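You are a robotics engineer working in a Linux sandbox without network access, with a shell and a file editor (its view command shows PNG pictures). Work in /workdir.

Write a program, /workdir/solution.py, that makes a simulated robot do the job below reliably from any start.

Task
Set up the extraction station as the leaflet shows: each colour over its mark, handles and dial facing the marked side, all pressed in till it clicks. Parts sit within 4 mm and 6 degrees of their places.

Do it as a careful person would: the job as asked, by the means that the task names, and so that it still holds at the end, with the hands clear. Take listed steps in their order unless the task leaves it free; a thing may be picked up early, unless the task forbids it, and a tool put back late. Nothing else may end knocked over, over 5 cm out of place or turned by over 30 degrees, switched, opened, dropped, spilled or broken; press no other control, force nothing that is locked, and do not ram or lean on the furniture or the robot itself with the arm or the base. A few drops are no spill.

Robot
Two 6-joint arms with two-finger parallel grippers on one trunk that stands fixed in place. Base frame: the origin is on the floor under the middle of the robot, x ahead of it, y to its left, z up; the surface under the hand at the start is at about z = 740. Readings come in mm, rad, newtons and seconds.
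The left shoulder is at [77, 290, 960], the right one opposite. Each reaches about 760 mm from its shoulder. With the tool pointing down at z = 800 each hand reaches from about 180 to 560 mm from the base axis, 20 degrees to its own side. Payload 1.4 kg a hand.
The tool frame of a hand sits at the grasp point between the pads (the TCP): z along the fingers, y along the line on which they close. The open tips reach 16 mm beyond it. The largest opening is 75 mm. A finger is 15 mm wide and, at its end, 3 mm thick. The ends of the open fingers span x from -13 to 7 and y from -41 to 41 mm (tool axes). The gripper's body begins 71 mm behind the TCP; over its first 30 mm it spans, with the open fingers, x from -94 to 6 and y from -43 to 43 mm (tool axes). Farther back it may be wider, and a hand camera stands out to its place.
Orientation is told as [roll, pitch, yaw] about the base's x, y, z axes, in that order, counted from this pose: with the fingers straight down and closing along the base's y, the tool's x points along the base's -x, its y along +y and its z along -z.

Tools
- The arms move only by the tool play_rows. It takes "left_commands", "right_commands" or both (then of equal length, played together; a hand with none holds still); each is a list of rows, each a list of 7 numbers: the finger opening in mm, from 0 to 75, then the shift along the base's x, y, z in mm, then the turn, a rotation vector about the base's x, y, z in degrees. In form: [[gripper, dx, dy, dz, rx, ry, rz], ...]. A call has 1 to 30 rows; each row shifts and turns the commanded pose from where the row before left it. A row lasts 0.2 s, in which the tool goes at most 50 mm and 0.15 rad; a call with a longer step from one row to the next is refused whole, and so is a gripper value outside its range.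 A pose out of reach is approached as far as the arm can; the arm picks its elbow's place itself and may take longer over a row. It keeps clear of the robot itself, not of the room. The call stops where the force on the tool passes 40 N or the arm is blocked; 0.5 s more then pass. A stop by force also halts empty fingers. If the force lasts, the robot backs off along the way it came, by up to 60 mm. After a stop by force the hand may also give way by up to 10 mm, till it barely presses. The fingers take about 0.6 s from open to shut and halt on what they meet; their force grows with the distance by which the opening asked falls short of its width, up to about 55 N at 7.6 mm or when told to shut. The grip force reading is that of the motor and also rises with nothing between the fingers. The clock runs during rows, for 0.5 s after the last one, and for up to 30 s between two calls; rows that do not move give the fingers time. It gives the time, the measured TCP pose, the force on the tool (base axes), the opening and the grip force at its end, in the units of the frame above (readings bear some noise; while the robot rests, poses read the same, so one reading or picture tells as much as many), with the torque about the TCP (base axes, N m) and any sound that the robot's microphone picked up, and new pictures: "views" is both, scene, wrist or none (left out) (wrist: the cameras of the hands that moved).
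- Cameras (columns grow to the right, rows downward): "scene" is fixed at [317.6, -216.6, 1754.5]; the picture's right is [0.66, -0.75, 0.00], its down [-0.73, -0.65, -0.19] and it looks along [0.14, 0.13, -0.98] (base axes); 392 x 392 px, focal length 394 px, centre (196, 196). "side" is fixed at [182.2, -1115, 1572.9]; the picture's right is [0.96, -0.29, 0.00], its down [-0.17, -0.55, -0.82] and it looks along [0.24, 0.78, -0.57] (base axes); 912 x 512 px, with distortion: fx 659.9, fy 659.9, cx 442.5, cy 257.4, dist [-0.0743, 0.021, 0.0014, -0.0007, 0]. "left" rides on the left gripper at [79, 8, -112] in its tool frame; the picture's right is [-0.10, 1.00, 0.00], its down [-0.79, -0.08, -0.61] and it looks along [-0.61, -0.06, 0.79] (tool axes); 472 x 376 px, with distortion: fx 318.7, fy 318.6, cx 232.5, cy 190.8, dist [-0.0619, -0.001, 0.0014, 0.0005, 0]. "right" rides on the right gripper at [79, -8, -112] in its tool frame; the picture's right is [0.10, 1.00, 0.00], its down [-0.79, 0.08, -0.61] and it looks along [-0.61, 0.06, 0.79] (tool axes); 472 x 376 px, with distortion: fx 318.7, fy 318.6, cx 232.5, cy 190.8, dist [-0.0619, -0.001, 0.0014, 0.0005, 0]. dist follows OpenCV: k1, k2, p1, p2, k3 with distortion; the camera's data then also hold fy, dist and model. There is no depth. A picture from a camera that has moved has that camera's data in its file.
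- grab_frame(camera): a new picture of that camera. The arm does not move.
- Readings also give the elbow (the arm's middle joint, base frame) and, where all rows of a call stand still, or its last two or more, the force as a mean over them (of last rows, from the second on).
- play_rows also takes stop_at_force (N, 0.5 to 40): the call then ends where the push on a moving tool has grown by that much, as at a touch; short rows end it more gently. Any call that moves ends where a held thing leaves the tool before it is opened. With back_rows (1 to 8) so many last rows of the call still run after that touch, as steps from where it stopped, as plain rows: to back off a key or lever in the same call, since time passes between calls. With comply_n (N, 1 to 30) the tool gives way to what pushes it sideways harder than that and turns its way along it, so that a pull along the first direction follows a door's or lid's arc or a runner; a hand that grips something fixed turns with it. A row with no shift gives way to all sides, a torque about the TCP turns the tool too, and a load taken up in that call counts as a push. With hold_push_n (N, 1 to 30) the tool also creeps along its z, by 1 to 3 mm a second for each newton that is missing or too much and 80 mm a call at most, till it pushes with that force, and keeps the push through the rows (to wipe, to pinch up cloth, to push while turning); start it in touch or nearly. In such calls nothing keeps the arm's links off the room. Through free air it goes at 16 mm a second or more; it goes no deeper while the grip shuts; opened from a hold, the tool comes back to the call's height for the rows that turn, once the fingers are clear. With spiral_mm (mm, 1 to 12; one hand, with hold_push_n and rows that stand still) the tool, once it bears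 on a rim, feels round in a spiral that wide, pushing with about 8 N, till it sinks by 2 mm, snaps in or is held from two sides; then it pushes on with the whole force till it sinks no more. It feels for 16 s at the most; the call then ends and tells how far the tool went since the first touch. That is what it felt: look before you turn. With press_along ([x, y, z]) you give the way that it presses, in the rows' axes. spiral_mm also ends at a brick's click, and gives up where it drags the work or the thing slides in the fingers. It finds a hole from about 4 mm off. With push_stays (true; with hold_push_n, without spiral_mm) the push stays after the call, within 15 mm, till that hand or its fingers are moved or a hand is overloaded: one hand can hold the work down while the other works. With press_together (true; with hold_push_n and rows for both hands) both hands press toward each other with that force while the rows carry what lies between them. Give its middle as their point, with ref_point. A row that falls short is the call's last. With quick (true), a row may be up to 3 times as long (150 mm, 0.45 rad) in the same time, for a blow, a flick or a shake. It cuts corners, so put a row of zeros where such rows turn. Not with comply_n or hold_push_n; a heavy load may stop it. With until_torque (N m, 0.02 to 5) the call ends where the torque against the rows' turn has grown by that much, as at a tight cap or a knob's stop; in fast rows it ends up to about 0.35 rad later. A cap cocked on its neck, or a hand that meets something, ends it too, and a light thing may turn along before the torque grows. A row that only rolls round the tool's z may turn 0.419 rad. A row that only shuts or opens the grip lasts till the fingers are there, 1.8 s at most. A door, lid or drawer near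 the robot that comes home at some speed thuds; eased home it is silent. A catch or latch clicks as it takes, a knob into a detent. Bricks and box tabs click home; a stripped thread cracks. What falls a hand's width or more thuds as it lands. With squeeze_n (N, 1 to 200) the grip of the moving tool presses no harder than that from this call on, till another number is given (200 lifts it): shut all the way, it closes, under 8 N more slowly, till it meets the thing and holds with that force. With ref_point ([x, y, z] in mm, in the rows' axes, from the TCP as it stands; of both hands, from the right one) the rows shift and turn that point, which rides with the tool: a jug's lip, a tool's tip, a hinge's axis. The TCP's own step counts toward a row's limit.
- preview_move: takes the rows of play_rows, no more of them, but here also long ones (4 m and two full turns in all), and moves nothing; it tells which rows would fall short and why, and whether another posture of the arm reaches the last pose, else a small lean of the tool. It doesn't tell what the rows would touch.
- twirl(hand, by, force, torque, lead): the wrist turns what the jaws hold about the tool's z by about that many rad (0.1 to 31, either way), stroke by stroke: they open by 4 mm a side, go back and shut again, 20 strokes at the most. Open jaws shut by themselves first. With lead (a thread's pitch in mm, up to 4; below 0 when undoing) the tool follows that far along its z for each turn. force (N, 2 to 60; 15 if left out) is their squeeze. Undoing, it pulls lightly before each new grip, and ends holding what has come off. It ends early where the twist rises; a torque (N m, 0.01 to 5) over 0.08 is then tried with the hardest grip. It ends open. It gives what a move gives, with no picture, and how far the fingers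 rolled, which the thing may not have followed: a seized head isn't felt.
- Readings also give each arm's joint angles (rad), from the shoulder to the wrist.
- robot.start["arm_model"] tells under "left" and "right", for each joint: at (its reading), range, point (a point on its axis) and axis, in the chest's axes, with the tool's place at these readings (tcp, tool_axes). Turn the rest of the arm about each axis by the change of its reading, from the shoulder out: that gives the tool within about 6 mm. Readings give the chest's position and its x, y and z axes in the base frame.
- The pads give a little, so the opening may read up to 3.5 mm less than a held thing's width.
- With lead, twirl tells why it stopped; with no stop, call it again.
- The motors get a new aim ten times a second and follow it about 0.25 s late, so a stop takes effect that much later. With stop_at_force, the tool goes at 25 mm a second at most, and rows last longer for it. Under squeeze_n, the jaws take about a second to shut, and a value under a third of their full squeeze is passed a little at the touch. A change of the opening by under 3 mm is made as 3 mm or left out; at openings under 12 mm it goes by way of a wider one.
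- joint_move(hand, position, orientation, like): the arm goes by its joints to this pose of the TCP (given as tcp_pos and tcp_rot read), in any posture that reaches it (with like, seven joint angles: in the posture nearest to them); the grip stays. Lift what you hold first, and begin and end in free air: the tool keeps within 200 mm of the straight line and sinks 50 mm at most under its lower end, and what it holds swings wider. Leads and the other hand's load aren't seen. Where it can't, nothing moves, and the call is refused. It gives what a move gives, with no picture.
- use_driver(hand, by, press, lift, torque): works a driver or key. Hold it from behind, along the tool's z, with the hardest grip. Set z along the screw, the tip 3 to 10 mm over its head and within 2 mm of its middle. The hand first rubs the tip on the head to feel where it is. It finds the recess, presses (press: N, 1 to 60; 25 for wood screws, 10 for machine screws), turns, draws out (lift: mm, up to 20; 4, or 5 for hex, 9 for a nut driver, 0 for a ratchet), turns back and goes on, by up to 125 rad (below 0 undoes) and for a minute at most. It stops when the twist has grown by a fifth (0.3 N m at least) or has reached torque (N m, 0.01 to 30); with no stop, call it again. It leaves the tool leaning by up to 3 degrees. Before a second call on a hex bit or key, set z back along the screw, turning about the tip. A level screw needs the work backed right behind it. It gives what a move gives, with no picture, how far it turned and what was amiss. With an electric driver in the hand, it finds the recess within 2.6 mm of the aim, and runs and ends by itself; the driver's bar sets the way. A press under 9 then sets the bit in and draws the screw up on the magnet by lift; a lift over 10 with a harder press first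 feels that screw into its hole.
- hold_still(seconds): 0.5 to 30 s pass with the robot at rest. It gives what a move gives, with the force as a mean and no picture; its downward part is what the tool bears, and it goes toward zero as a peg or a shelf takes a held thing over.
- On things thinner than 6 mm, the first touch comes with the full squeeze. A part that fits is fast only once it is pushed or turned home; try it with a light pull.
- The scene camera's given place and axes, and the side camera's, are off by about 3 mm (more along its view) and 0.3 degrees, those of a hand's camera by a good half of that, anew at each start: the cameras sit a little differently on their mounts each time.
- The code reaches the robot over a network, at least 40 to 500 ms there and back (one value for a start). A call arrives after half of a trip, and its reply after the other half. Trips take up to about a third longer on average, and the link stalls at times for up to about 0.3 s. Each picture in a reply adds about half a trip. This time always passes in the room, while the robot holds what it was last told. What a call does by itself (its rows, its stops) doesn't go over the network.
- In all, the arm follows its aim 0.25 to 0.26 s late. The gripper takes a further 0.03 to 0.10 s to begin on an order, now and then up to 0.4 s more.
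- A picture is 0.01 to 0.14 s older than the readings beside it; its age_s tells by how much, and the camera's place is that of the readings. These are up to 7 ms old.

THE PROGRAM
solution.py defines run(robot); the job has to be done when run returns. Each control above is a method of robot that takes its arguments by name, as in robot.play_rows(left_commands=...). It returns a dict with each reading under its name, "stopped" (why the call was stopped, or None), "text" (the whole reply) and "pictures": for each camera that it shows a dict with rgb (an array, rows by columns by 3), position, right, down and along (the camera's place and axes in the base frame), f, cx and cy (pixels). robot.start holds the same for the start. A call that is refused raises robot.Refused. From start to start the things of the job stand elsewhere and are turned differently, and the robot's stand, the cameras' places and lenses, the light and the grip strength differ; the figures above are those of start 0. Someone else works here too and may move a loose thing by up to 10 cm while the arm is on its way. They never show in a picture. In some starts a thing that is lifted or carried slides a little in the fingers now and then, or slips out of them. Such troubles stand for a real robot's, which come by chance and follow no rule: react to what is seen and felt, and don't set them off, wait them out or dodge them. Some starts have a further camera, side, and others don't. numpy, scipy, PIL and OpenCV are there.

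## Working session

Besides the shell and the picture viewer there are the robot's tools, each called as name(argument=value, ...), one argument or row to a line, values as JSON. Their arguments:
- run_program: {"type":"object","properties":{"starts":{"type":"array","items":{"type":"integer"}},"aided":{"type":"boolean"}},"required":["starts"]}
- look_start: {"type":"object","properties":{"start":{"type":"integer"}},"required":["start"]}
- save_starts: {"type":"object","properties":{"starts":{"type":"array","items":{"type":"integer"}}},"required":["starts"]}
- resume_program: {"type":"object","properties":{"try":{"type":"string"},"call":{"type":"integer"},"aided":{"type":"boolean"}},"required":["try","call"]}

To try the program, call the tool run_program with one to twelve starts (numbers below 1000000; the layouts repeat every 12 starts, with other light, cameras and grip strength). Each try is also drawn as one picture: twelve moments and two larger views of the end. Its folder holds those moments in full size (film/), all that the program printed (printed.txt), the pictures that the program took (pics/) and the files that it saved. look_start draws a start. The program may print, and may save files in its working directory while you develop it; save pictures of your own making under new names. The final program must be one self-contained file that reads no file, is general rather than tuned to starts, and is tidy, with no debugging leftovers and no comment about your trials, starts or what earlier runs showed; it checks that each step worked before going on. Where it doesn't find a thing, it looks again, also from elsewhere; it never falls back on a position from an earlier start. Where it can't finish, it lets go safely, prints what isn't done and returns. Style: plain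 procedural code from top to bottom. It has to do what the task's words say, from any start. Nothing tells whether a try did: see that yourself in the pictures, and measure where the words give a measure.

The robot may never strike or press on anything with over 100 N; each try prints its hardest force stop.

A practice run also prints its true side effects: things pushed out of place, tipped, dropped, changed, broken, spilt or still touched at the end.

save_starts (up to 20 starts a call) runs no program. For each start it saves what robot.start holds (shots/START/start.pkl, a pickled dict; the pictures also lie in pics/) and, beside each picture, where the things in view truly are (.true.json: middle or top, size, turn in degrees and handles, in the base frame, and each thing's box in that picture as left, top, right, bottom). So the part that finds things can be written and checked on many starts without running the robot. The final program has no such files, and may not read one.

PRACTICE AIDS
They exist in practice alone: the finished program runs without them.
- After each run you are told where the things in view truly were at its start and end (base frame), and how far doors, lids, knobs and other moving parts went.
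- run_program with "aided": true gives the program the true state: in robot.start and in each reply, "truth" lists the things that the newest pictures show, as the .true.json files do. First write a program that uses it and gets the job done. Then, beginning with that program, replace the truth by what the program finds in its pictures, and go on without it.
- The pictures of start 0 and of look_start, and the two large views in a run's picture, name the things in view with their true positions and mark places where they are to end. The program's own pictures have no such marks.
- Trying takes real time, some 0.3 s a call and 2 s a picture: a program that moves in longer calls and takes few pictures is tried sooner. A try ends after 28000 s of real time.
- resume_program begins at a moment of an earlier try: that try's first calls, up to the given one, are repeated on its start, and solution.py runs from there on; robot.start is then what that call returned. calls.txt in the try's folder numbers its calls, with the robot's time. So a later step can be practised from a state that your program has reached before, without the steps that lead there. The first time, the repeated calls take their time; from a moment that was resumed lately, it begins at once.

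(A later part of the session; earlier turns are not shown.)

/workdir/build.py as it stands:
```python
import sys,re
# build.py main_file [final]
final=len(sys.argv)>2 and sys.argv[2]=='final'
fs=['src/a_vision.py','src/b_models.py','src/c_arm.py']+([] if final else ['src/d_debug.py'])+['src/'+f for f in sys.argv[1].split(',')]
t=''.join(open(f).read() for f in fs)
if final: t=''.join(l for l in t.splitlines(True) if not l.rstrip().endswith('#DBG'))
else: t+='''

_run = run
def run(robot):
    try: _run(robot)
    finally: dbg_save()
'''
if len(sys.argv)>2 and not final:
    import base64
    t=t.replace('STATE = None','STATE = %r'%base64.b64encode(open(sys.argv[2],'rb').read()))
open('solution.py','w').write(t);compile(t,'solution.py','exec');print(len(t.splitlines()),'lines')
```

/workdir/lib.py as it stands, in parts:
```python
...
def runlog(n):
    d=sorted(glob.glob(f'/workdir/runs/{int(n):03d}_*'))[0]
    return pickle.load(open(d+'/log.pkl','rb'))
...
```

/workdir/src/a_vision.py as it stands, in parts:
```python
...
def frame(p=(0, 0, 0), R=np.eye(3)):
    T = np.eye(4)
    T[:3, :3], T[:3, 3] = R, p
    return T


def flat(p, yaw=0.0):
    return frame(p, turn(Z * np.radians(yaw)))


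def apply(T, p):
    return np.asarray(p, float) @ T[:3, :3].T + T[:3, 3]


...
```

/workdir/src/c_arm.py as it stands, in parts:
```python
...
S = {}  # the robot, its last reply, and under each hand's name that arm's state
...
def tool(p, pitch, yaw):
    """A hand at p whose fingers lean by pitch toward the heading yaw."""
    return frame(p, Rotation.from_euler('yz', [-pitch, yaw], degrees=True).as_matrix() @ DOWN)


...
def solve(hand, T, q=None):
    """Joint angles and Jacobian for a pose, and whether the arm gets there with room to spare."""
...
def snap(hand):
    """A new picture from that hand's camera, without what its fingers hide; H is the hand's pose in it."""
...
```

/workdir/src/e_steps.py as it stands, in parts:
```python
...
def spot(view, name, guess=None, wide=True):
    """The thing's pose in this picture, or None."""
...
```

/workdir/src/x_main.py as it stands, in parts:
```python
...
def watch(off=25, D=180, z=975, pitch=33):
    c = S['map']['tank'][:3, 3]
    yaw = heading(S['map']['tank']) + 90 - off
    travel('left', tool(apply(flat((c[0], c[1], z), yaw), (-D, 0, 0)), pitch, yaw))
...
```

```bash
cd /workdir && cat src/d_debug.py src/e_steps.py src/x_main.py; cat lib.py show.py
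```

```text
import pickle, re, os
np.set_printoptions(precision=1, suppress=True, linewidth=220)
LOG = []
def dbg(*a):
    print('[%d %.0fs]' % (len(LOG), S['reply']['time_s']), *[('%.2f' % x if isinstance(x, (float, np.floating)) else x) for x in a], flush=True)
def dbg_call(name, arguments):
    r = S['reply']
    LOG.append(dict(name=name, args=arguments, reply={k: v for k, v in r.items() if k != 'pictures'},
                    state={h: {k: v for k, v in S[h].items() if k in ('aim', 'lag', 'sag', 'skew')} for h in SIDE}))
    extra = [l for l in r['text'].split('\n') if l.strip() and not re.match(r'(left_|right_|time_s|chest |\w+ joints allow)', l)]
    if r['stopped'] or extra: dbg('   !', r['stopped'], extra)
VIEWS = []
def dbg_view(hand, view, picture):
    view['id'] = len(VIEWS)
    ok, jpg = cv2.imencode('.png', picture['rgb'])
    VIEWS.append(dict(hand=hand, picture=dict(picture, rgb=jpg), H=view['H'], T=view['T'], width=width(hand), call=len(LOG), truth=S['reply'].get('truth')))
def dbg_save():
    pickle.dump((LOG, VIEWS), open('log.pkl', 'wb'))
def truth(name):
    return [(t['centre'], t['yaw'], t['tilt']) for t in S['reply'].get('truth', []) if name in t['name']]
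STATE = None
def dbg_resume(robot):
    if STATE is None: return False
    import base64
    S.update(pickle.loads(base64.b64decode(STATE)))
    S.update(robot=robot)
    return True
def dbg_mark(tag):
    pickle.dump(dict({k: v for k, v in S.items() if k not in ('robot',)}, reply={k: v for k, v in S['reply'].items() if k != 'pictures'}, mark=tag), open('state_%s.pkl' % tag, 'wb'))
    dbg('=====', tag, 'calls so far', len(LOG) + len(VIEWS))
def dbg_fit(view, name, T, share, met):
    VIEWS[view['id']].setdefault('fits', []).append((name, T, share, met, [dict(p) for p in S['stock']], list(S['done'])))
    dbg('  see #%d' % view['id'], name, T[:3, 3], 'rpy', Rotation.from_matrix(T[:3, :3]).as_euler('xyz', degrees=True), share, int(met))


# ---------------------------------------------------------------- finding things

RACK_SEAT = np.array([0, 0, 6.0])
TOP_SEAT = np.array([0, 0, 80.0])
SEATS = dict(tube=('rack', 2.0), stopcock=('top', 29.0), cartridge=('top', 55.7))  # on what, and the foot's z there
LOOKOUTS = dict(right=[((330, -250, 960), 12, 0), ((450, -330, 940), 15, 0), ((420, -150, 940), 15, 0),
                       ((300, -330, 960), -12, 0), ((300, -130, 960), -12, 0)],
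                left=[((340, 120, 960), 8, -10), ((430, 130, 950), 15, -10), ((280, 40, 980), 5, -55),
                      ((320, 200, 960), -10, 0), ((400, 20, 970), 15, -45)])


def model_of(name):
    """The thing's model and spots as far as it has been built up or emptied."""
    if name == 'stand':
        return stand_model(S['stock']), stand_spots(S['stock'])
    if name == 'tank':
        covers = [(obstacle(model), seat) for step, model, seat in
                  (('rack', rack_model, RACK_SEAT), ('top', top_model, TOP_SEAT)) if step in S['done']]
        return joined((tank_model, 0 * Z), *covers), ring_spots(-42, 16) + [(113, 0, 48, YELLOW, 1), (-98, 0, 32, YELLOW, .5)]
    parts = [(part_model(kind, colour), (STATIONS[colour], 0, z)) for kind, (host, z) in SEATS.items()
             for colour in range(3) if host == name and (kind, colour) in S['done']]
    model, z = (rack_model, 42) if name == 'rack' else (top_model, 37)
    return joined((model, 0 * Z), *parts), ring_spots(0, z)


def spot(view, name, guess=None, wide=True):
    """The thing's pose in this picture, or None."""
    model, spots = model_of(name)

    def candidates():
        if guess is not None:
            yield guess
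            yield aligned(view, spots, guess)
            yield from search(view, spots, guess[:3, 3], 50, guess[2, 3], 4)
        if wide:
            yield from search(view, spots, (480, -100), 400, BENCH if guess is None else guess[2, 3], 10)

    for T0 in candidates():
        T, share, met = fit(view, model, T0)
        if .3 < share < .9:
            T, share, met = fit(view, model, T)
        if share > .6 and met > 70 and T[2, 2] > .975:
            dbg_fit(view, name, T, share, met)  #DBG
            return T
    dbg('  no', name, 'in #%d' % view['id'])  #DBG
    return None


def look(hand, name):
    """Looks from where the hand is and enters the thing in the map; tells whether it was seen."""
    view = snap(hand)
    T = spot(view, name, S['map'].get(name))
    if T is not None:
        S['map'][name] = levelled(hand, view['H'], T)
    return T is not None


def locate(hand, name):
    """Finds the thing from where the hand is, else from one lookout after the other."""
    if look(hand, name):
        return S['map'][name]
    for p, pitch, yaw in LOOKOUTS[hand]:
        travel(hand, tool(p, pitch, yaw))
        if look(hand, name):
            return S['map'][name]
    raise Trouble('the %s is nowhere to be seen' % name)


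def travel(hand, T, height=0.0, pace=35):
    """Goes to T, up first and down last, no lower on the way than the higher end or this height."""
    here = pose(hand)
    top = max(height, min(here[2, 3], T[2, 3]))
    legs = [(raised(end, top - end[2, 3]), pace) for end in (here, T) if end[2, 3] < top - 3]
    return move(hand, *legs, (T, pace))


def grasp_pose(hand, name, point, yaw, pitches, lift):
    """How to hold the hand, in the thing's frame, to take it at point: the first pitch that reaches."""
    for pitch in pitches:
        G = tool(point, pitch, yaw)
        if all(solve(hand, raised(S['map'][name] @ G, up))[2] for up in (0, lift)):
            return G
    raise Trouble('the %s is out of reach' % name)


def approach(hand, name, point, yaw, pitches, opening, clear, back=0, within=4):
    """Brings the open fingers round a point of a thing, looking anew till it is where it was thought."""
    height = 900
    for _ in range(6):
        G = grasp_pose(hand, name, point, yaw, pitches, clear)
        hover = frame(Z * clear - back * apply(flat((0, 0, 0), yaw), X)) @ G
        S[hand]['opening'] = opening
        travel(hand, S['map'][name] @ hover, height)
        off = twist(S['map'][name] @ hover, locate(hand, name) @ hover)
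        dbg('approach', name, 'pitch', np.degrees(np.arccos(-G[2, 2])), 'off', off[:3], np.degrees(off[3:]))  #DBG
        if norm(twist(pose(hand), S['map'][name] @ hover) * [1, 1, .5, 100, 100, 100]) < 3 * within:
            goal = S['map'][name] @ G
            over = raised(goal, clear - 12)
            move(hand, (run_up(hand, over, -Z, 12), 25), (over, 8), (goal, 8))
            dbg('  at grasp', twist(pose(hand), goal)[:3])  #DBG
            return G
        height = 0 if norm(off[:3]) < 25 else 900
    raise Trouble('the hand does not get over the %s' % name)

WORK = flat((325, -100, BENCH), -135)
def rpy(T): return Rotation.from_matrix(T[:3, :3]).as_euler('xyz', degrees=True)
def watch(off=25, D=180, z=975, pitch=33):
    c = S['map']['tank'][:3, 3]
    yaw = heading(S['map']['tank']) + 90 - off
    travel('left', tool(apply(flat((c[0], c[1], z), yaw), (-D, 0, 0)), pitch, yaw))
def move_tank():
    h = 'right'
    G = approach(h, 'tank', (81, 0, 80), 90, range(10, 55, 5), 40, 45, 50, 5)
    dbg('width', grip(h, 0), truth('tank')[:1])
    H = pose(h)
    G = inv(S['map']['tank']) @ H
    play(h, bearing(h, H, 6 * Z, apply(inv(G), (8, 0, 40))) + path(h, [(raised(H, 20), 8)]))
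    dbg(truth('vacuum tank'), S['reply']['right_ft_force'], twist(pose(h), raised(H, 20)))
    move(h, (raised(H, 60), 15))
    dbg(truth('vacuum tank'), S['reply']['right_ft_force'], twist(pose(h), raised(H, 60)))
    move(h, (raised(WORK @ G, 60), 20))
    dbg(truth('vacuum tank'), S['reply']['right_ft_force'], twist(pose(h), raised(WORK @ G, 60)))
    move(h, (raised(WORK @ G, 20), 10), (raised(WORK @ G, 0), 5))
    dbg(truth('vacuum tank'), S['reply']['right_ft_force'], twist(pose(h), WORK @ G))
    play(h, bearing(h, pose(h), -1 * Z))
    dbg(truth('vacuum tank'), S['reply']['right_ft_force'], twist(pose(h), WORK @ G))
    grip(h, 30)
    S[h]['force'] = 0 * Z
    move(h, (raised(pose(h), 60), 12))
    dbg(truth('vacuum tank'))
    S['map']['tank'] = WORK
    watch()
    locate('left', 'tank')
def bring(name, G, weight, seat, gap, tn):
    h = 'right'
    dbg('width', grip(h, 0), truth(tn))
    H = pose(h)
    S[h].update(force=weight * Z, lever=apply(inv(G), (0, 0, 20)))
    move(h, (raised(H, 20), 8), (raised(H, 110), 20))
    dbg(truth(tn), S['reply']['right_ft_force'], twist(pose(h), raised(H, 110)))
    v = snap(h)
    held = inv(v['H']) @ spot(v, name, v['H'] @ inv(G))
    dbg('held', twist(held, inv(G)))
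    goal = S['map']['tank'] @ frame(seat + (gap + 6) * Z) @ inv(held)
    travel(h, raised(goal, 25), goal[2, 3] + 25, 25)
    for k in range(3):
        settle(h, goal)
        if k == 2:
            for a in [(10, 195, 975, 33), (40, 170, 975, 33), (65, 170, 975, 33), (45, 150, 1000, 22), (45, 160, 920, 42), (25, 180, 975, 33)]:
                watch(*a)
                v = snap('left')
                Tt = spot(v, 'tank', S['map']['tank'])
                Tr = spot(v, name, Tt @ frame(seat + gap * Z))
                if Tr is not None: dbg(a, 'rel', (inv(Tt) @ Tr)[:3, 3], rpy(inv(Tt) @ Tr), pose(h)[:3, 3], truth(tn), truth('vacuum tank'))
        v = snap('left')
        Tt = spot(v, 'tank', S['map']['tank'])
        Tr = spot(v, name, Tt @ frame(seat + gap * Z))
        rel = inv(Tt) @ Tr
        dbg('rel', rel[:3, 3], rpy(rel), truth(tn), truth('vacuum tank'))
        tank = levelled(h, pose(h), pose(h) @ held @ inv(rel))
        goal = tank @ frame(seat + gap * Z) @ inv(held)
    snap(h)
    end = tank @ frame(seat) @ inv(held)
    move(h, (run_up(h, goal, -Z), 25), (goal, 7), (raised(goal, -15), 6))
    dbg('in', twist(pose(h), raised(goal, -15)), truth(tn), S['reply']['right_ft_force'])
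    move(h, (end, 7))
    dbg('seat', twist(pose(h), end), truth(tn), S['reply']['right_ft_force'])
    H = pose(h)
    for f in (2, 6, 12, 20):
        play(h, bearing(h, H, -f * Z))
        dbg('push', f, twist(H, pose(h)), truth(tn), S['reply']['right_ft_force'])
    play(h, bearing(h, pose(h), 0 * Z))
    grip(h, min(75, width(h) + 16))
    move(h, (raised(pose(h), 80), 12))
    snap('left'); snap(h)
    dbg(truth(tn), truth('vacuum tank'))
    S['done'].append(name)
    S['map'][name] = S['map']['tank'] @ frame(seat)
def pull_top():
    h = 'right'
    T = S['map']['top']
    G = approach(h, 'top', (0, 22, 36), 90, range(10, 65, 5), 75, 40, 20)
    H = pose(h)
    dbg('hook', truth('tank top'))
    goal = flat((490, -335, T[2, 3]), -110) @ G
    for k in range(1, 6):
        T = twisted(H, twist(H, goal) * k / 5)
        S[h].update(force=np.array([-2, 0, -2.]), lever=16 * Z)
        move(h, (T, 10))
        dbg('pull', twist(pose(h), T), truth('tank top'), S['reply']['right_ft_force'])
    snap(h)
    S[h]['force'] = 0 * Z
    move(h, (frame((8, 0, 10)) @ pose(h), 8), (frame((8, 0, 80)) @ pose(h), 20))
    S['map']['top'] = goal @ inv(G)
    locate(h, 'top')
def run(robot):
    wake(robot)
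    if 'mark' not in S:
        S.update(map={}, stock=full_stock(), done=[])
        jump('left', tool(*LOOKOUTS['left'][0]))
        jump('right', tool(*LOOKOUTS['right'][0]))
        locate('left', 'stand')
        for name in ('rack', 'tank', 'top'):
            locate('right', name)
        move_tank()
        dbg_mark('tank')
    watch()
    bring('rack', approach('right', 'rack', (0, 0, 70), 90, (0, 10, 20, 30), 75, 45), 2, RACK_SEAT, 92, 'rack')
    dbg_mark('rack')
    pull_top()
    dbg_mark('pulled')
    bring('top', approach('right', 'top', (0, 0, 38), 180, (0, 10), 50, 40), 3, TOP_SEAT, 18, 'tank top')
    dbg_mark('top')
import sys,time,json,pickle,glob
dbg_resume=lambda r:False
for _f in ['a_vision','b_models','c_arm','e_steps']: exec(compile(open(f'/workdir/src/{_f}.py').read(),_f,'exec'))
from PIL import Image
np.set_printoptions(precision=1,suppress=True,linewidth=220)
class _R: start=pickle.load(open('/workdir/shots/0/start.pkl','rb'))
wake(_R)
def runlog(n):
    d=sorted(glob.glob(f'/workdir/runs/{int(n):03d}_*'))[0]
    return pickle.load(open(d+'/log.pkl','rb'))
def getview(V):
    p=dict(V['picture']);p['rgb']=cv2.imdecode(p['rgb'],1)
    return covered(dict(make_view(p),T=V['T'],H=V['H']),gripper_bodies(V['H'],V['width']),5)
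def draw(v,items,s=3,crop=True,margin=15,mask=False):
    im=v['rgb'].copy()
    if mask: im[v['free']==0,2]|=64
    im=cv2.resize(im,None,fx=s,fy=s,interpolation=cv2.INTER_CUBIC);al=[]
    for model,T in items:
        p,uv,n,w=find_edges(v,model,T,2)
        m=project(v,apply(T,p));al.append(m)
        for a,b,nn,ww in zip(m,uv,n,w):
            ok=ww>0.3 and abs((a-b)@nn)<1
            cv2.circle(im,tuple(np.round(((a+.5)*s-.5)*16).astype(int)),20,(0,255,0) if ok else (255,0,255),-1,cv2.LINE_AA,4)
    al=np.vstack(al) if al else []
    if crop and len(al):
        lo=np.maximum(al.min(0)-margin,0).astype(int)*s;hi=(al.max(0)+margin).astype(int)*s
        im=im[lo[1]:hi[1],lo[0]:hi[0]]
    return np.ascontiguousarray(im[::-1,::-1])
def sheet(ims,out='v/a.png',W=1900):
    Sh=np.zeros((8000,W,3),np.uint8);x=y=h=0
    for im in ims:
        im=im[:,:W]
        if x+im.shape[1]>W:x=0;y+=h;h=0
        Sh[y:y+im.shape[0],x:x+im.shape[1]]=im;x+=im.shape[1]+4;h=max(h,im.shape[0]+4)
    Image.fromarray(Sh[:y+h]).save(out)
from lib import *
# show.py run scale ids...
L,V=runlog(sys.argv[1]);s=float(sys.argv[2]);ims=[]
for i in map(int,sys.argv[3:]):
    v=getview(V[i]);it=[]
    for name,T,sh,met,stock,done in V[i].get('fits',[]):
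        S.update(stock=stock,done=done);it.append((model_of(name)[0] if isinstance(name,str) else part_model(*name),T))
    im=draw(v,it,s,crop=False);cv2.putText(im,'#%d %s'%(i,V[i]['hand']),(5,25),0,.8,(255,255,0),2);ims.append(im)
sheet(ims)
```

```bash
cd /workdir && python3 - <<'E'
t=open('src/x_main.py').read()
a=t.index("        if k == 2:\n"); b=t.index("        v = snap('left')\n        Tt = spot(v, 'tank', S['map']['tank'])\n        Tr = spot(v, name, Tt @ frame(seat + gap * Z))\n        rel")
t=t[:a]+t[b:]
t=t.replace("def watch(off=25, D=180, z=975, pitch=33)","def watch(off=15, D=195, z=975, pitch=33)").replace("for k in range(3):\n        settle","for k in range(2):\n        settle")
open('src/x_main.py','w').write(t)
E
python3 build.py e_steps.py,x_main.py runs/008_start1/state_tank.pkl
```

```text
863 lines
```

resume_program(
  try="008_start1",
  call=23,
  aided=true,
)

```text
start 1: the program ran to its end; ended at 132 s after 63 calls; force stops 0; side effects: none; picture: runs/010_start1/film.png
truly, at the start (base frame, mm): vacuum tank middle [544.0, -114.0, 786.0], turned -80.0 degrees; collecting rack middle [384.0, -359.0, 780.0], turned -78.0 degrees; tank top middle [678.0, -353.0, 758.0], turned -80.0 degrees; red fraction tube middle [486.0, 99.0, 789.0], turned -92.0 degrees; yellow fraction tube middle [484.0, 55.0, 789.0], turned -92.0 degrees; blue fraction tube middle [487.0, 143.0, 789.0], turned -92.0 degrees; vacuum gauge middle [529.0, 97.0, 788.0], turned -92.0 degrees; red stopcock middle [391.0, 58.0, 775.0], turned -92.0 degrees; red sorbent cartridge middle [440.0, 56.0, 777.0], turned -92.0 degrees; yellow stopcock middle [395.0, 146.0, 775.0], turned -92.0 degrees; yellow sorbent cartridge middle [442.0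, 100.0, 777.0], turned -92.0 degrees; blue stopcock middle [393.0, 102.0, 775.0], turned -92.0 degrees; blue sorbent cartridge middle [443.0, 144.0, 777.0], turned -92.0 degrees; stator middle [430.0, 297.0, 751.0], turned -90.0 degrees; stator ring middle [488.0, 635.0, 753.0], turned -90.0 degrees; cartridge stand middle [464.0, 99.0, 753.0], turned -92.0 degrees
truly, at the end (base frame, mm): vacuum tank middle [311.0, -116.0, 786.0], turned -137.0 degrees; collecting rack middle [316.0, -110.0, 786.0], turned -136.0 degrees; tank top middle [317.0, -110.0, 838.0], turned -136.0 degrees; red fraction tube middle [486.0, 99.0, 789.0], turned -92.0 degrees; yellow fraction tube middle [484.0, 55.0, 789.0], turned -92.0 degrees; blue fraction tube middle [487.0, 143.0, 789.0], turned -92.0 degrees; vacuum gauge middle [529.0, 97.0, 788.0], turned -92.0 degrees; red stopcock middle [391.0, 58.0, 775.0], turned -92.0 degrees; red sorbent cartridge middle [440.0, 56.0, 777.0], turned -92.0 degrees; yellow stopcock middle [395.0, 146.0, 775.0], turned -92.0 degrees; yellow sorbent cartridge middle [442.0, 100.0, 777.0], turned -92.0 degrees; blue stopcock middle [393.0, 102.0, 775.0], turned -92.0 degrees; blue sorbent cartridge middle [443.0, 144.0, 777.0], turned -92.0 degrees; cartridge stand middle [464.0, 99.0, 753.0], turned -92.0 degrees; knurled ring nut middle [440.0, 219.0, 765.0], turned -90.0 degrees; stator middle [430.0, 297.0, 751.0], turned -90.0 degrees
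6  0.5 -1.9  0.   0.  -0. ] [([566.0, -343.0, 758.0], -97.0, 0)] [2.8, -0.6, 3.4]
[25 90s] pull [-1.9  2.1 -3.4  0.   0.  -0. ] [([531.0, -341.0, 758.0], -103.0, 0)] [5.4, 0.4, 2.0]
[26 92s] pull [-1.2  2.8 -4.3  0.   0.  -0. ] [([495.0, -339.0, 758.0], -109.0, 0)] [1.0, -1.3, 3.3]
[27 95s]   no top in #9
[28 98s]   see #10 top [ 498.3 -334.2  741.5] rpy [   0.     0.3 -107.9] 1.00 222
[28 98s] ===== pulled calls so far 39
[29 102s]   see #11 top [ 494.4 -339.1  744. ] rpy [  -0.6   -0.9 -107.6] 1.00 249
[29 102s] approach top pitch 0.00 off [-2.4 -2.9  2.5] [-0.   0.   0.3]
[30 104s]   at grasp [ 1.7 -1.  -0. ]
[31 106s] width 25.80 [([493.0, -338.0, 759.0], -109.0, 0)]
[32 108s] [([494.0, -339.0, 871.0], -109.0, 1)] [-1.9, 0.7, -3.9] [-1.6  0.5 -4.1  0.   0.  -0. ]
[32 108s]   see #12 top [ 495.5 -336.4  857.8] rpy [   0.4   -0.4 -107.2] 1.00 224
[32 108s] held [ 3.1 -0.3  1.1 -0.   0.   0. ]
[34 113s] settle right [ 0.1  0.6 -2. ] [ 0.1  0.1 -0.5] sag [-3.4 -1.2  2.2 -1.3  1.8 -2. ]
[35 115s] settle right [ 0.3  1.  -0.9] [ 0.2  0.  -0.2] sag [-3.4  0.3  1.7 -3.   0.6 -0.3]
[35 115s]   see #13 tank [344.1 -99.2 740.9] rpy [   2.6    1.  -132.6] 0.82 154
[35 115s]   see #13 top [352.5 -99.9 836. ] rpy [   2.6   -1.7 -130.9] 0.67 170
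[35 115s] rel [-6.7 11.  94.7] [-0.1 -2.6  1.8] [([329.0, -113.0, 854.0], -135.0, 2)] [([311.0, -116.0, 786.0], -137.0, 0)]
[36 118s] settle right [-0.1  0.4 -0.6] [0.1 0.  0.1] sag [-3.3  0.3  2.8 -4.8 -0.4 -0.8]
[36 118s]   see #14 tank [344.  -98.9 741.2] rpy [   2.6    1.  -132.5] 0.83 155
[36 118s]   see #14 top [339.9 -98.9 838.3] rpy [   3.     0.9 -132.7] 0.69 182
[36 118s] rel [ 1.1  1.5 97.1] [ 0.4 -0.1 -0.2] [([315.0, -111.0, 857.0], -137.0, 1)] [([311.0, -116.0, 786.0], -137.0, 0)]
[37 121s] in [-1.3 -0.4 -0.7  0.   0.   0. ] [([316.0, -109.0, 844.0], -137.0, 1)] [0.0, -1.5, 0.0]
[38 122s] seat [-1.2  0.2 -0.7 -0.   0.  -0. ] [([317.0, -110.0, 841.0], -136.0, 1)] [-1.0, 0.2, -0.8]
[39 123s] push 2 [ 0.1  0.6 -1.4  0.  -0.   0. ] [([317.0, -110.0, 840.0], -136.0, 1)] [-0.4, -1.9, 4.3]
[40 124s] push 6 [ 0.   0.6 -2.9  0.   0.   0. ] [([317.0, -110.0, 839.0], -136.0, 1)] [3.7, 0.4, 8.6]
[41 125s] push 12 [-0.1  0.5 -4.   0.   0.   0. ] [([317.0, -110.0, 838.0], -136.0, 0)] [0.1, -2.2, 13.9]
[42 126s] push 20 [-0.4  0.8 -4.9  0.   0.   0. ] [([317.0, -110.0, 838.0], -136.0, 0)] [-2.6, -2.7, 21.5]
[45 131s] [([317.0, -110.0, 838.0], -136.0, 0)] [([311.0, -116.0, 786.0], -137.0, 0)]
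[45 131s] ===== top calls so far 63
```

```bash
cd /workdir && head -40 runs/010_start1/printed.txt; OMP_NUM_THREADS=1 python3 show.py 10 1.3 4 5 6 7 13 14 15 16
```

```text
[2 42s]   see #0 rack [ 383.1 -361.8  740.2] rpy [ -1.1  -0.3 -76.6] 0.97 276
[2 42s] approach rack pitch 0.00 off [-2.3 -1.6  2. ] [0.  0.  0.7]
[3 45s]   at grasp [ 2.3 -0.4  1.5]
[4 47s] width 59.10 [([384.0, -359.0, 780.0], -78.0, 0)]
[5 49s] [([384.0, -357.0, 889.0], -78.0, 0)] [-0.2, -0.5, -3.6] [ 0.8 -2.3 -0.2  0.  -0.  -0. ]
[5 49s]   see #1 rack [ 384.2 -357.3  850.2] rpy [ -0.8  -0.1 -76.2] 0.98 221
[5 49s] held [ 3.  -0.1  2.7 -0.  -0.   0. ]
[7 54s] settle right [-0.4 -1.4 -0.6] [-0.2 -0.2  0.3] sag [-0.5 -1.9  3.5 -2.3  1.9 -2.7]
[8 56s] settle right [ 0.7 -0.6  0.8] [-0.1  0.  -0.1] sag [-1.4 -1.   0.6  0.6  2.6 -2.5]
[8 56s]   see #2 tank [343.8 -99.4 740.7] rpy [   1.8    0.7 -132.8] 0.83 181
[8 56s]   see #2 rack [351.3 -95.8 837.2] rpy [   2.4   -1.  -130.7] 0.83 205
[8 56s] rel [-9.   6.2 96.2] [ 0.6 -1.6  2.2] [([328.0, -108.0, 877.0], -135.0, 2)] [([311.0, -116.0, 786.0], -137.0, 0)]
[9 58s] settle right [-0.1 -1.3  1.2] [ 0.1 -0.1 -0. ] sag [-3.3 -3.6  1.5  1.5  2.2 -3.9]
[10 60s] settle right [-0.2 -0.2 -0.1] [-0.1 -0.   0.2] sag [-2.9 -3.4  1.4  1.8  3.1 -5.6]
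[10 60s]   see #3 tank [343.6 -99.4 740.8] rpy [   1.9    0.8 -132.8] 0.85 176
[10 60s]   see #3 rack [341.  -99.2 838.4] rpy [   1.9    0.6 -133.2] 0.82 221
[10 60s] rel [ 0.3  1.2 97.6] [-0.  -0.2 -0.4] [([317.0, -111.0, 879.0], -137.0, 0)] [([311.0, -116.0, 786.0], -137.0, 0)]
[11 63s] in [ 0.2  0.3 -0.6  0.   0.   0. ] [([316.0, -110.0, 865.0], -137.0, 0)] [-2.4, -0.8, -0.2]
[12 66s] seat [ 0.5  0.3  0.   0.   0.  -0. ] [([316.0, -110.0, 787.0], -136.0, 0)] [0.8, 1.1, 0.7]
[13 68s] push 2 [-0.6 -0.1 -1.8 -0.   0.   0. ] [([316.0, -111.0, 786.0], -136.0, 0)] [-1.4, -0.3, 3.4]
[14 69s] push 6 [-0.8 -0.1 -2.2 -0.   0.   0. ] [([316.0, -111.0, 786.0], -136.0, 0)] [1.3, -0.5, 8.0]
[15 70s] push 12 [-1.  -0.2 -2.6 -0.   0.   0. ] [([316.0, -111.0, 786.0], -136.0, 0)] [1.2, -0.4, 15.2]
[16 71s] push 20 [-1.6 -0.5 -3.4 -0.   0.   0. ] [([316.0, -110.0, 786.0], -136.0, 0)] [-2.7, -1.5, 22.6]
[19 76s] [([316.0, -110.0, 786.0], -136.0, 0)] [([311.0, -116.0, 786.0], -137.0, 0)]
[19 76s] ===== rack calls so far 26
[20 82s]   see #7 top [ 679.2 -353.5  744.5] rpy [ -0.4  -1.7 -80. ] 1.00 259
[20 82s] approach top pitch 40.00 off [ 0.1 -0.   3.4] [-0.   0.  -0.9]
[21 84s]   at grasp [ 0.3 -1.  -1. ]
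[21 84s] hook [([678.0, -353.0, 758.0], -80.0, 0)]
[22 86s] pull [ 2.1  1.   0.   0.  -0.  -0. ] [([638.0, -350.0, 758.0], -85.0, 0)] [7.7, -1.2, 2.2]
[23 87s] pull [ 0.7  0.8 -0.9  0.  -0.  -0. ] [([602.0, -347.0, 758.0], -91.0, 0)] [7.3, -0.8, 2.1]
[24 89s] pull [-0.6  0.5 -1.9  0.   0.  -0. ] [([566.0, -343.0, 758.0], -97.0, 0)] [2.8, -0.6, 3.4]
[25 90s] pull [-1.9  2.1 -3.4  0.   0.  -0. ] [([531.0, -341.0, 758.0], -103.0, 0)] [5.4, 0.4, 2.0]
[26 92s] pull [-1.2  2.8 -4.3  0.   0.  -0. ] [([495.0, -339.0, 758.0], -109.0, 0)] [1.0, -1.3, 3.3]
[27 95s]   no top in #9
[28 98s]   see #10 top [ 498.3 -334.2  741.5] rpy [   0.     0.3 -107.9] 1.00 222
[28 98s] ===== pulled calls so far 39
[29 102s]   see #11 top [ 494.4 -339.1  744. ] rpy [  -0.6   -0.9 -107.6] 1.00 249
[29 102s] approach top pitch 0.00 off [-2.4 -2.9  2.5] [-0.   0.   0.3]
[30 104s]   at grasp [ 1.7 -1.  -0. ]
```

View /workdir/v/a.png

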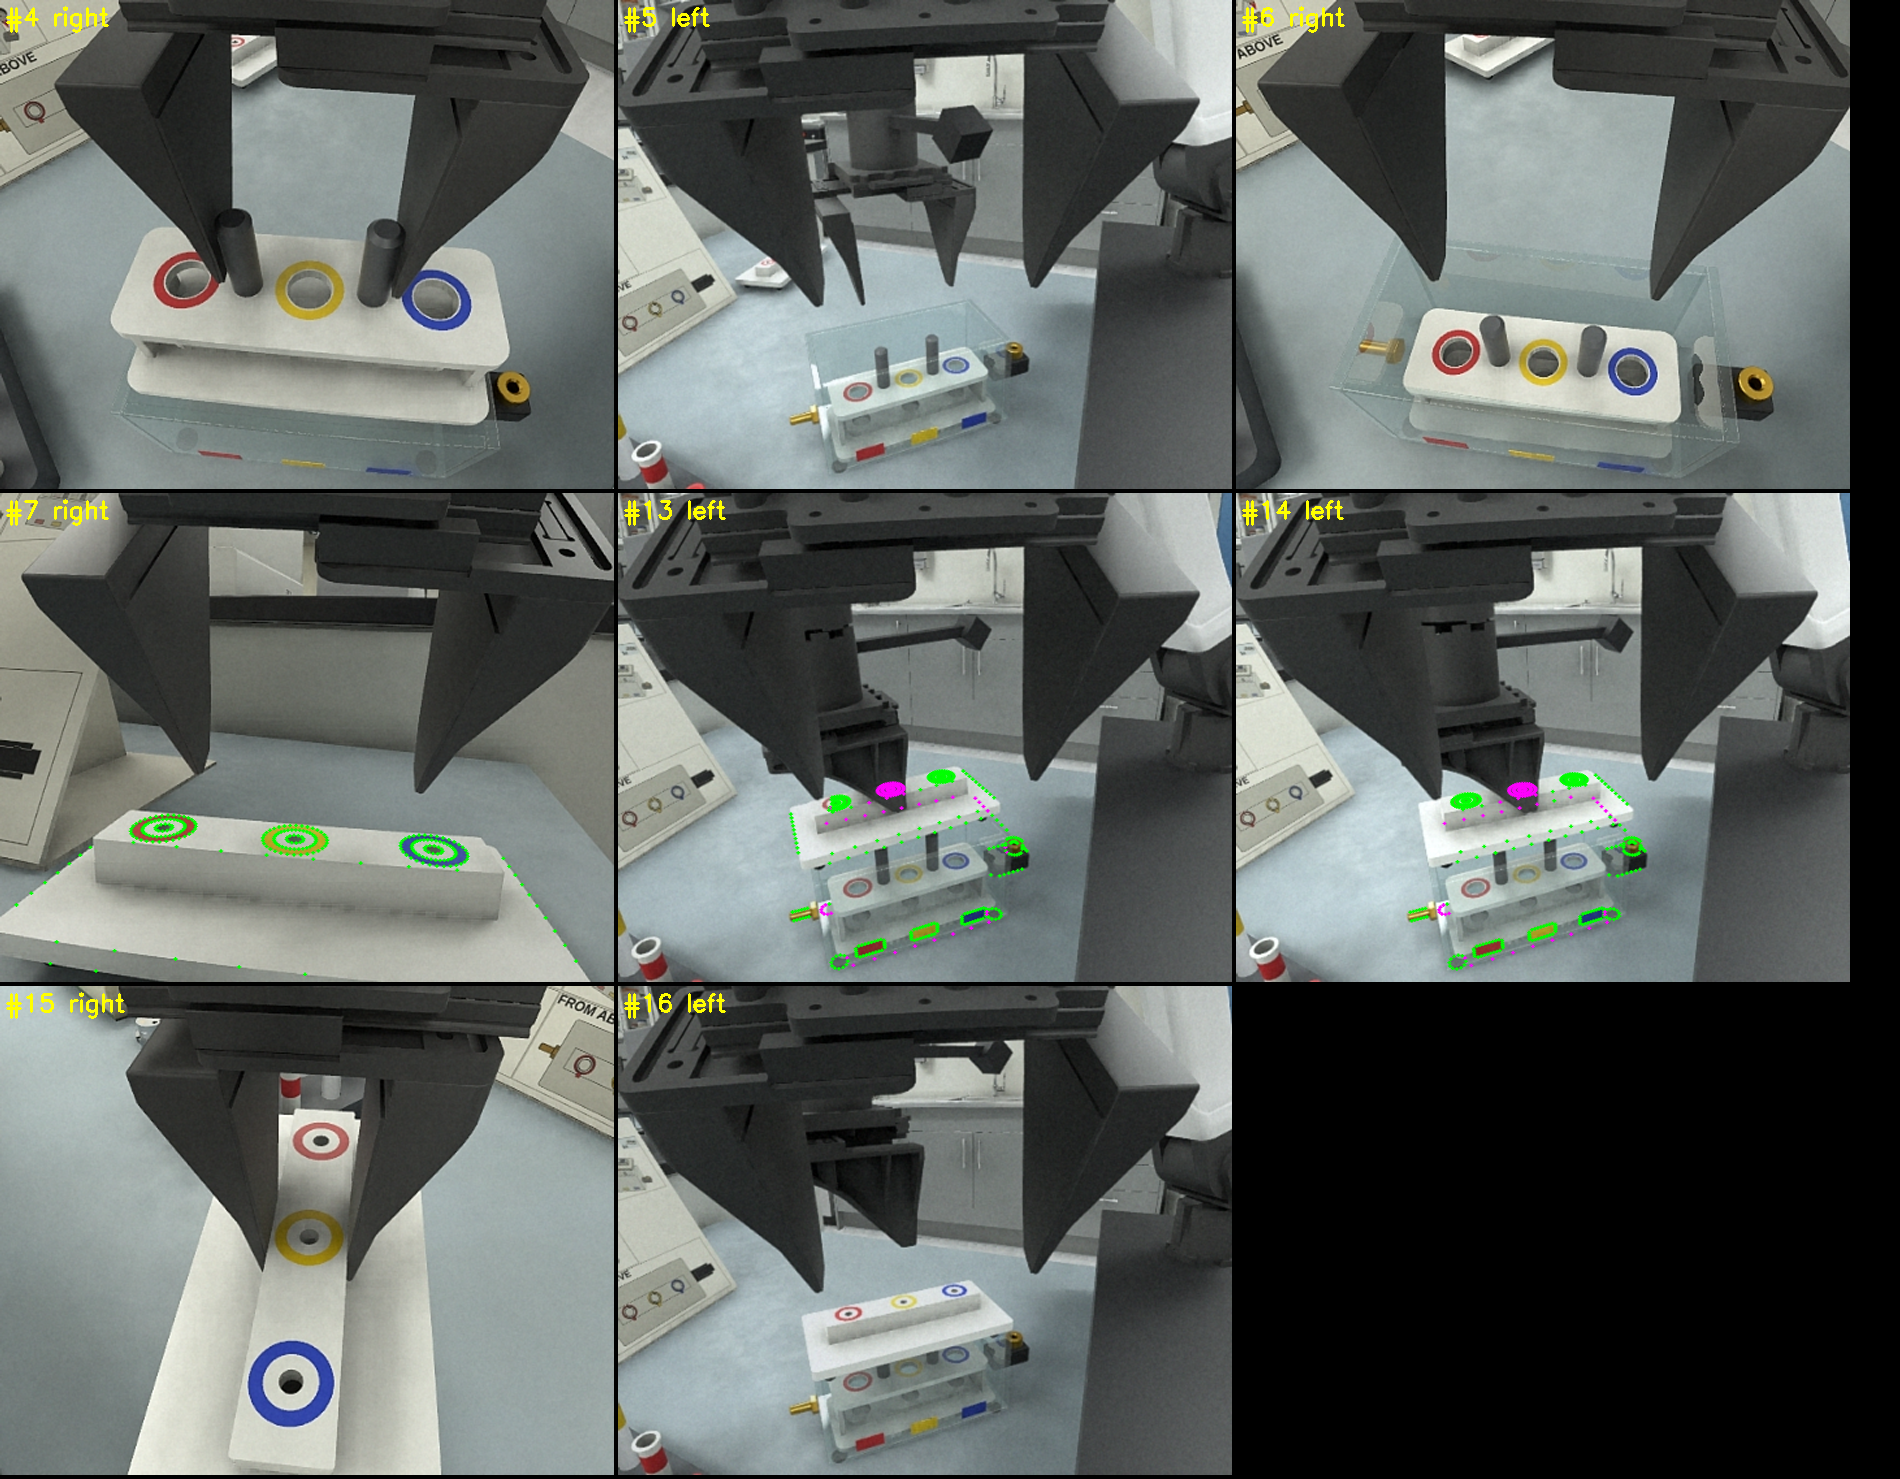

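```bash
cd /workdir
sed -n '20,30p;46,52p;84,90p' runs/010_start1/calls.txt | cut -c1-150; ls runs/010_start1; cat > t1.py <<'E'
from lib import *
L,V=runlog(10)
print(L[15]['reply'].keys()); print(L[15]['reply']['text'])
W=flat((325,-100,740),-135)
for hd in (30,45,60,75,90):
  for pitch in (0,10,20,30):
    o=[]
    for D in (120,150,180):
      for z in (880,930):
        T=tool(apply(flat((325,-100,z),hd),(-D,0,0)),pitch,hd)
        q,J,ok=solve('right',T); o.append(int(ok))
    print(hd,pitch,o)
print(np.array(S['right']['model']['range']))
E
OMP_NUM_THREADS=1 python3 t1.py
```

```text
20 31.8 s play_rows
21 33.8 s play_rows
22 36.9 s play_rows
23 37.1 s grab_frame
24 39.0 s play_rows
25 42.1 s play_rows
26 42.3 s grab_frame
27 44.9 s play_rows
28 46.6 s play_rows
29 49.0 s play_rows
30 49.1 s grab_frame
46 74.4 s play_rows
47 76.5 s play_rows
48 76.7 s grab_frame
49 77.1 s grab_frame
50 81.5 s play_rows
51 81.6 s grab_frame
52 84.1 s play_rows
84 130.9 s play_rows
85 131.1 s grab_frame
86 131.4 s grab_frame
calls.txt
film
film.png
log.pkl
pics
printed.txt
solution.py
state_pulled.pkl
state_rack.pkl
state_top.pkl
dict_keys(['stopped', 'text', 'time_s', 'left_tcp_pos', 'left_tcp_rot', 'left_ft_force', 'left_wrist_torque', 'left_width', 'left_grip_force', 'left_joint angles', 'left_elbow', 'right_tcp_pos', 'right_tcp_rot', 'right_ft_force', 'right_wrist_torque', 'right_width', 'right_grip_force', 'right_joint angles', 'right_elbow', "right joints allow a turn about the tool's z of", 'chest position', 'chest axes', 'truth'])
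time_s: 71.2
left_tcp_pos: [227.5, 59.9, 979.0]
left_tcp_rot: [-0.058, -0.508, -0.991]
left_ft_force: [0.5, 0.2, -1.2]
left_wrist_torque: [-0.06, 0.03, -0.06]
left_width: 75.0
left_grip_force: 0.0
left_joint angles: [0.918, -0.216, 0.0, 2.058, 0.798, 1.477, -0.065]
left_elbow: [37.9, 329.1, 1218.0]
right_tcp_pos: [313.7, -105.6, 811.5]
right_tcp_rot: [0.007, -0.044, -0.775]
right_ft_force: [-2.7, -1.5, 22.6]
right_wrist_torque: [0.17, -0.11, -0.03]
right_width: 59.1
right_grip_force: 50.7
right_joint angles: [0.541, 0.396, 0.0, 2.053, 0.675, 1.611, 1.316]
right_elbow: [164.2, -237.1, 1204.0]
right joints allow a turn about the tool's z of: [0.698, -3.491]
chest position: [-0.3, 0.0, 960.2]
chest axes: [[1.0, 0.0, 0.0003], [0.0, 1.0, -0.0001], [-0.0003, 0.0001, 1.0]]
30 0 [1, 1, 1, 1, 1, 1]
30 10 [1, 1, 1, 1, 1, 1]
30 20 [1, 1, 1, 1, 1, 1]
30 30 [1, 1, 1, 1, 1, 1]
45 0 [1, 1, 1, 1, 1, 1]
45 10 [1, 1, 1, 1, 1, 1]
45 20 [1, 1, 1, 1, 1, 1]
45 30 [1, 1, 1, 1, 1, 1]
60 0 [1, 1, 1, 1, 1, 1]
60 10 [1, 1, 1, 1, 1, 1]
60 20 [1, 1, 1, 1, 1, 1]
60 30 [1, 1, 1, 1, 1, 1]
75 0 [1, 1, 1, 1, 1, 1]
75 10 [1, 1, 1, 1, 1, 1]
75 20 [1, 1, 1, 1, 1, 1]
75 30 [1, 1, 1, 1, 1, 1]
90 0 [1, 1, 1, 1, 1, 1]
90 10 [1, 1, 1, 1, 1, 1]
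90 20 [1, 1, 1, 1, 1, 1]
90 30 [1, 1, 1, 1, 1, 1]
[[-2.6  3. ]
 [-1.5  2.1]
 [ 0.   0. ]
 [ 0.   3.1]
 [-1.5  1.5]
 [ 0.   3.1]
 [-2.1  2.1]]
```

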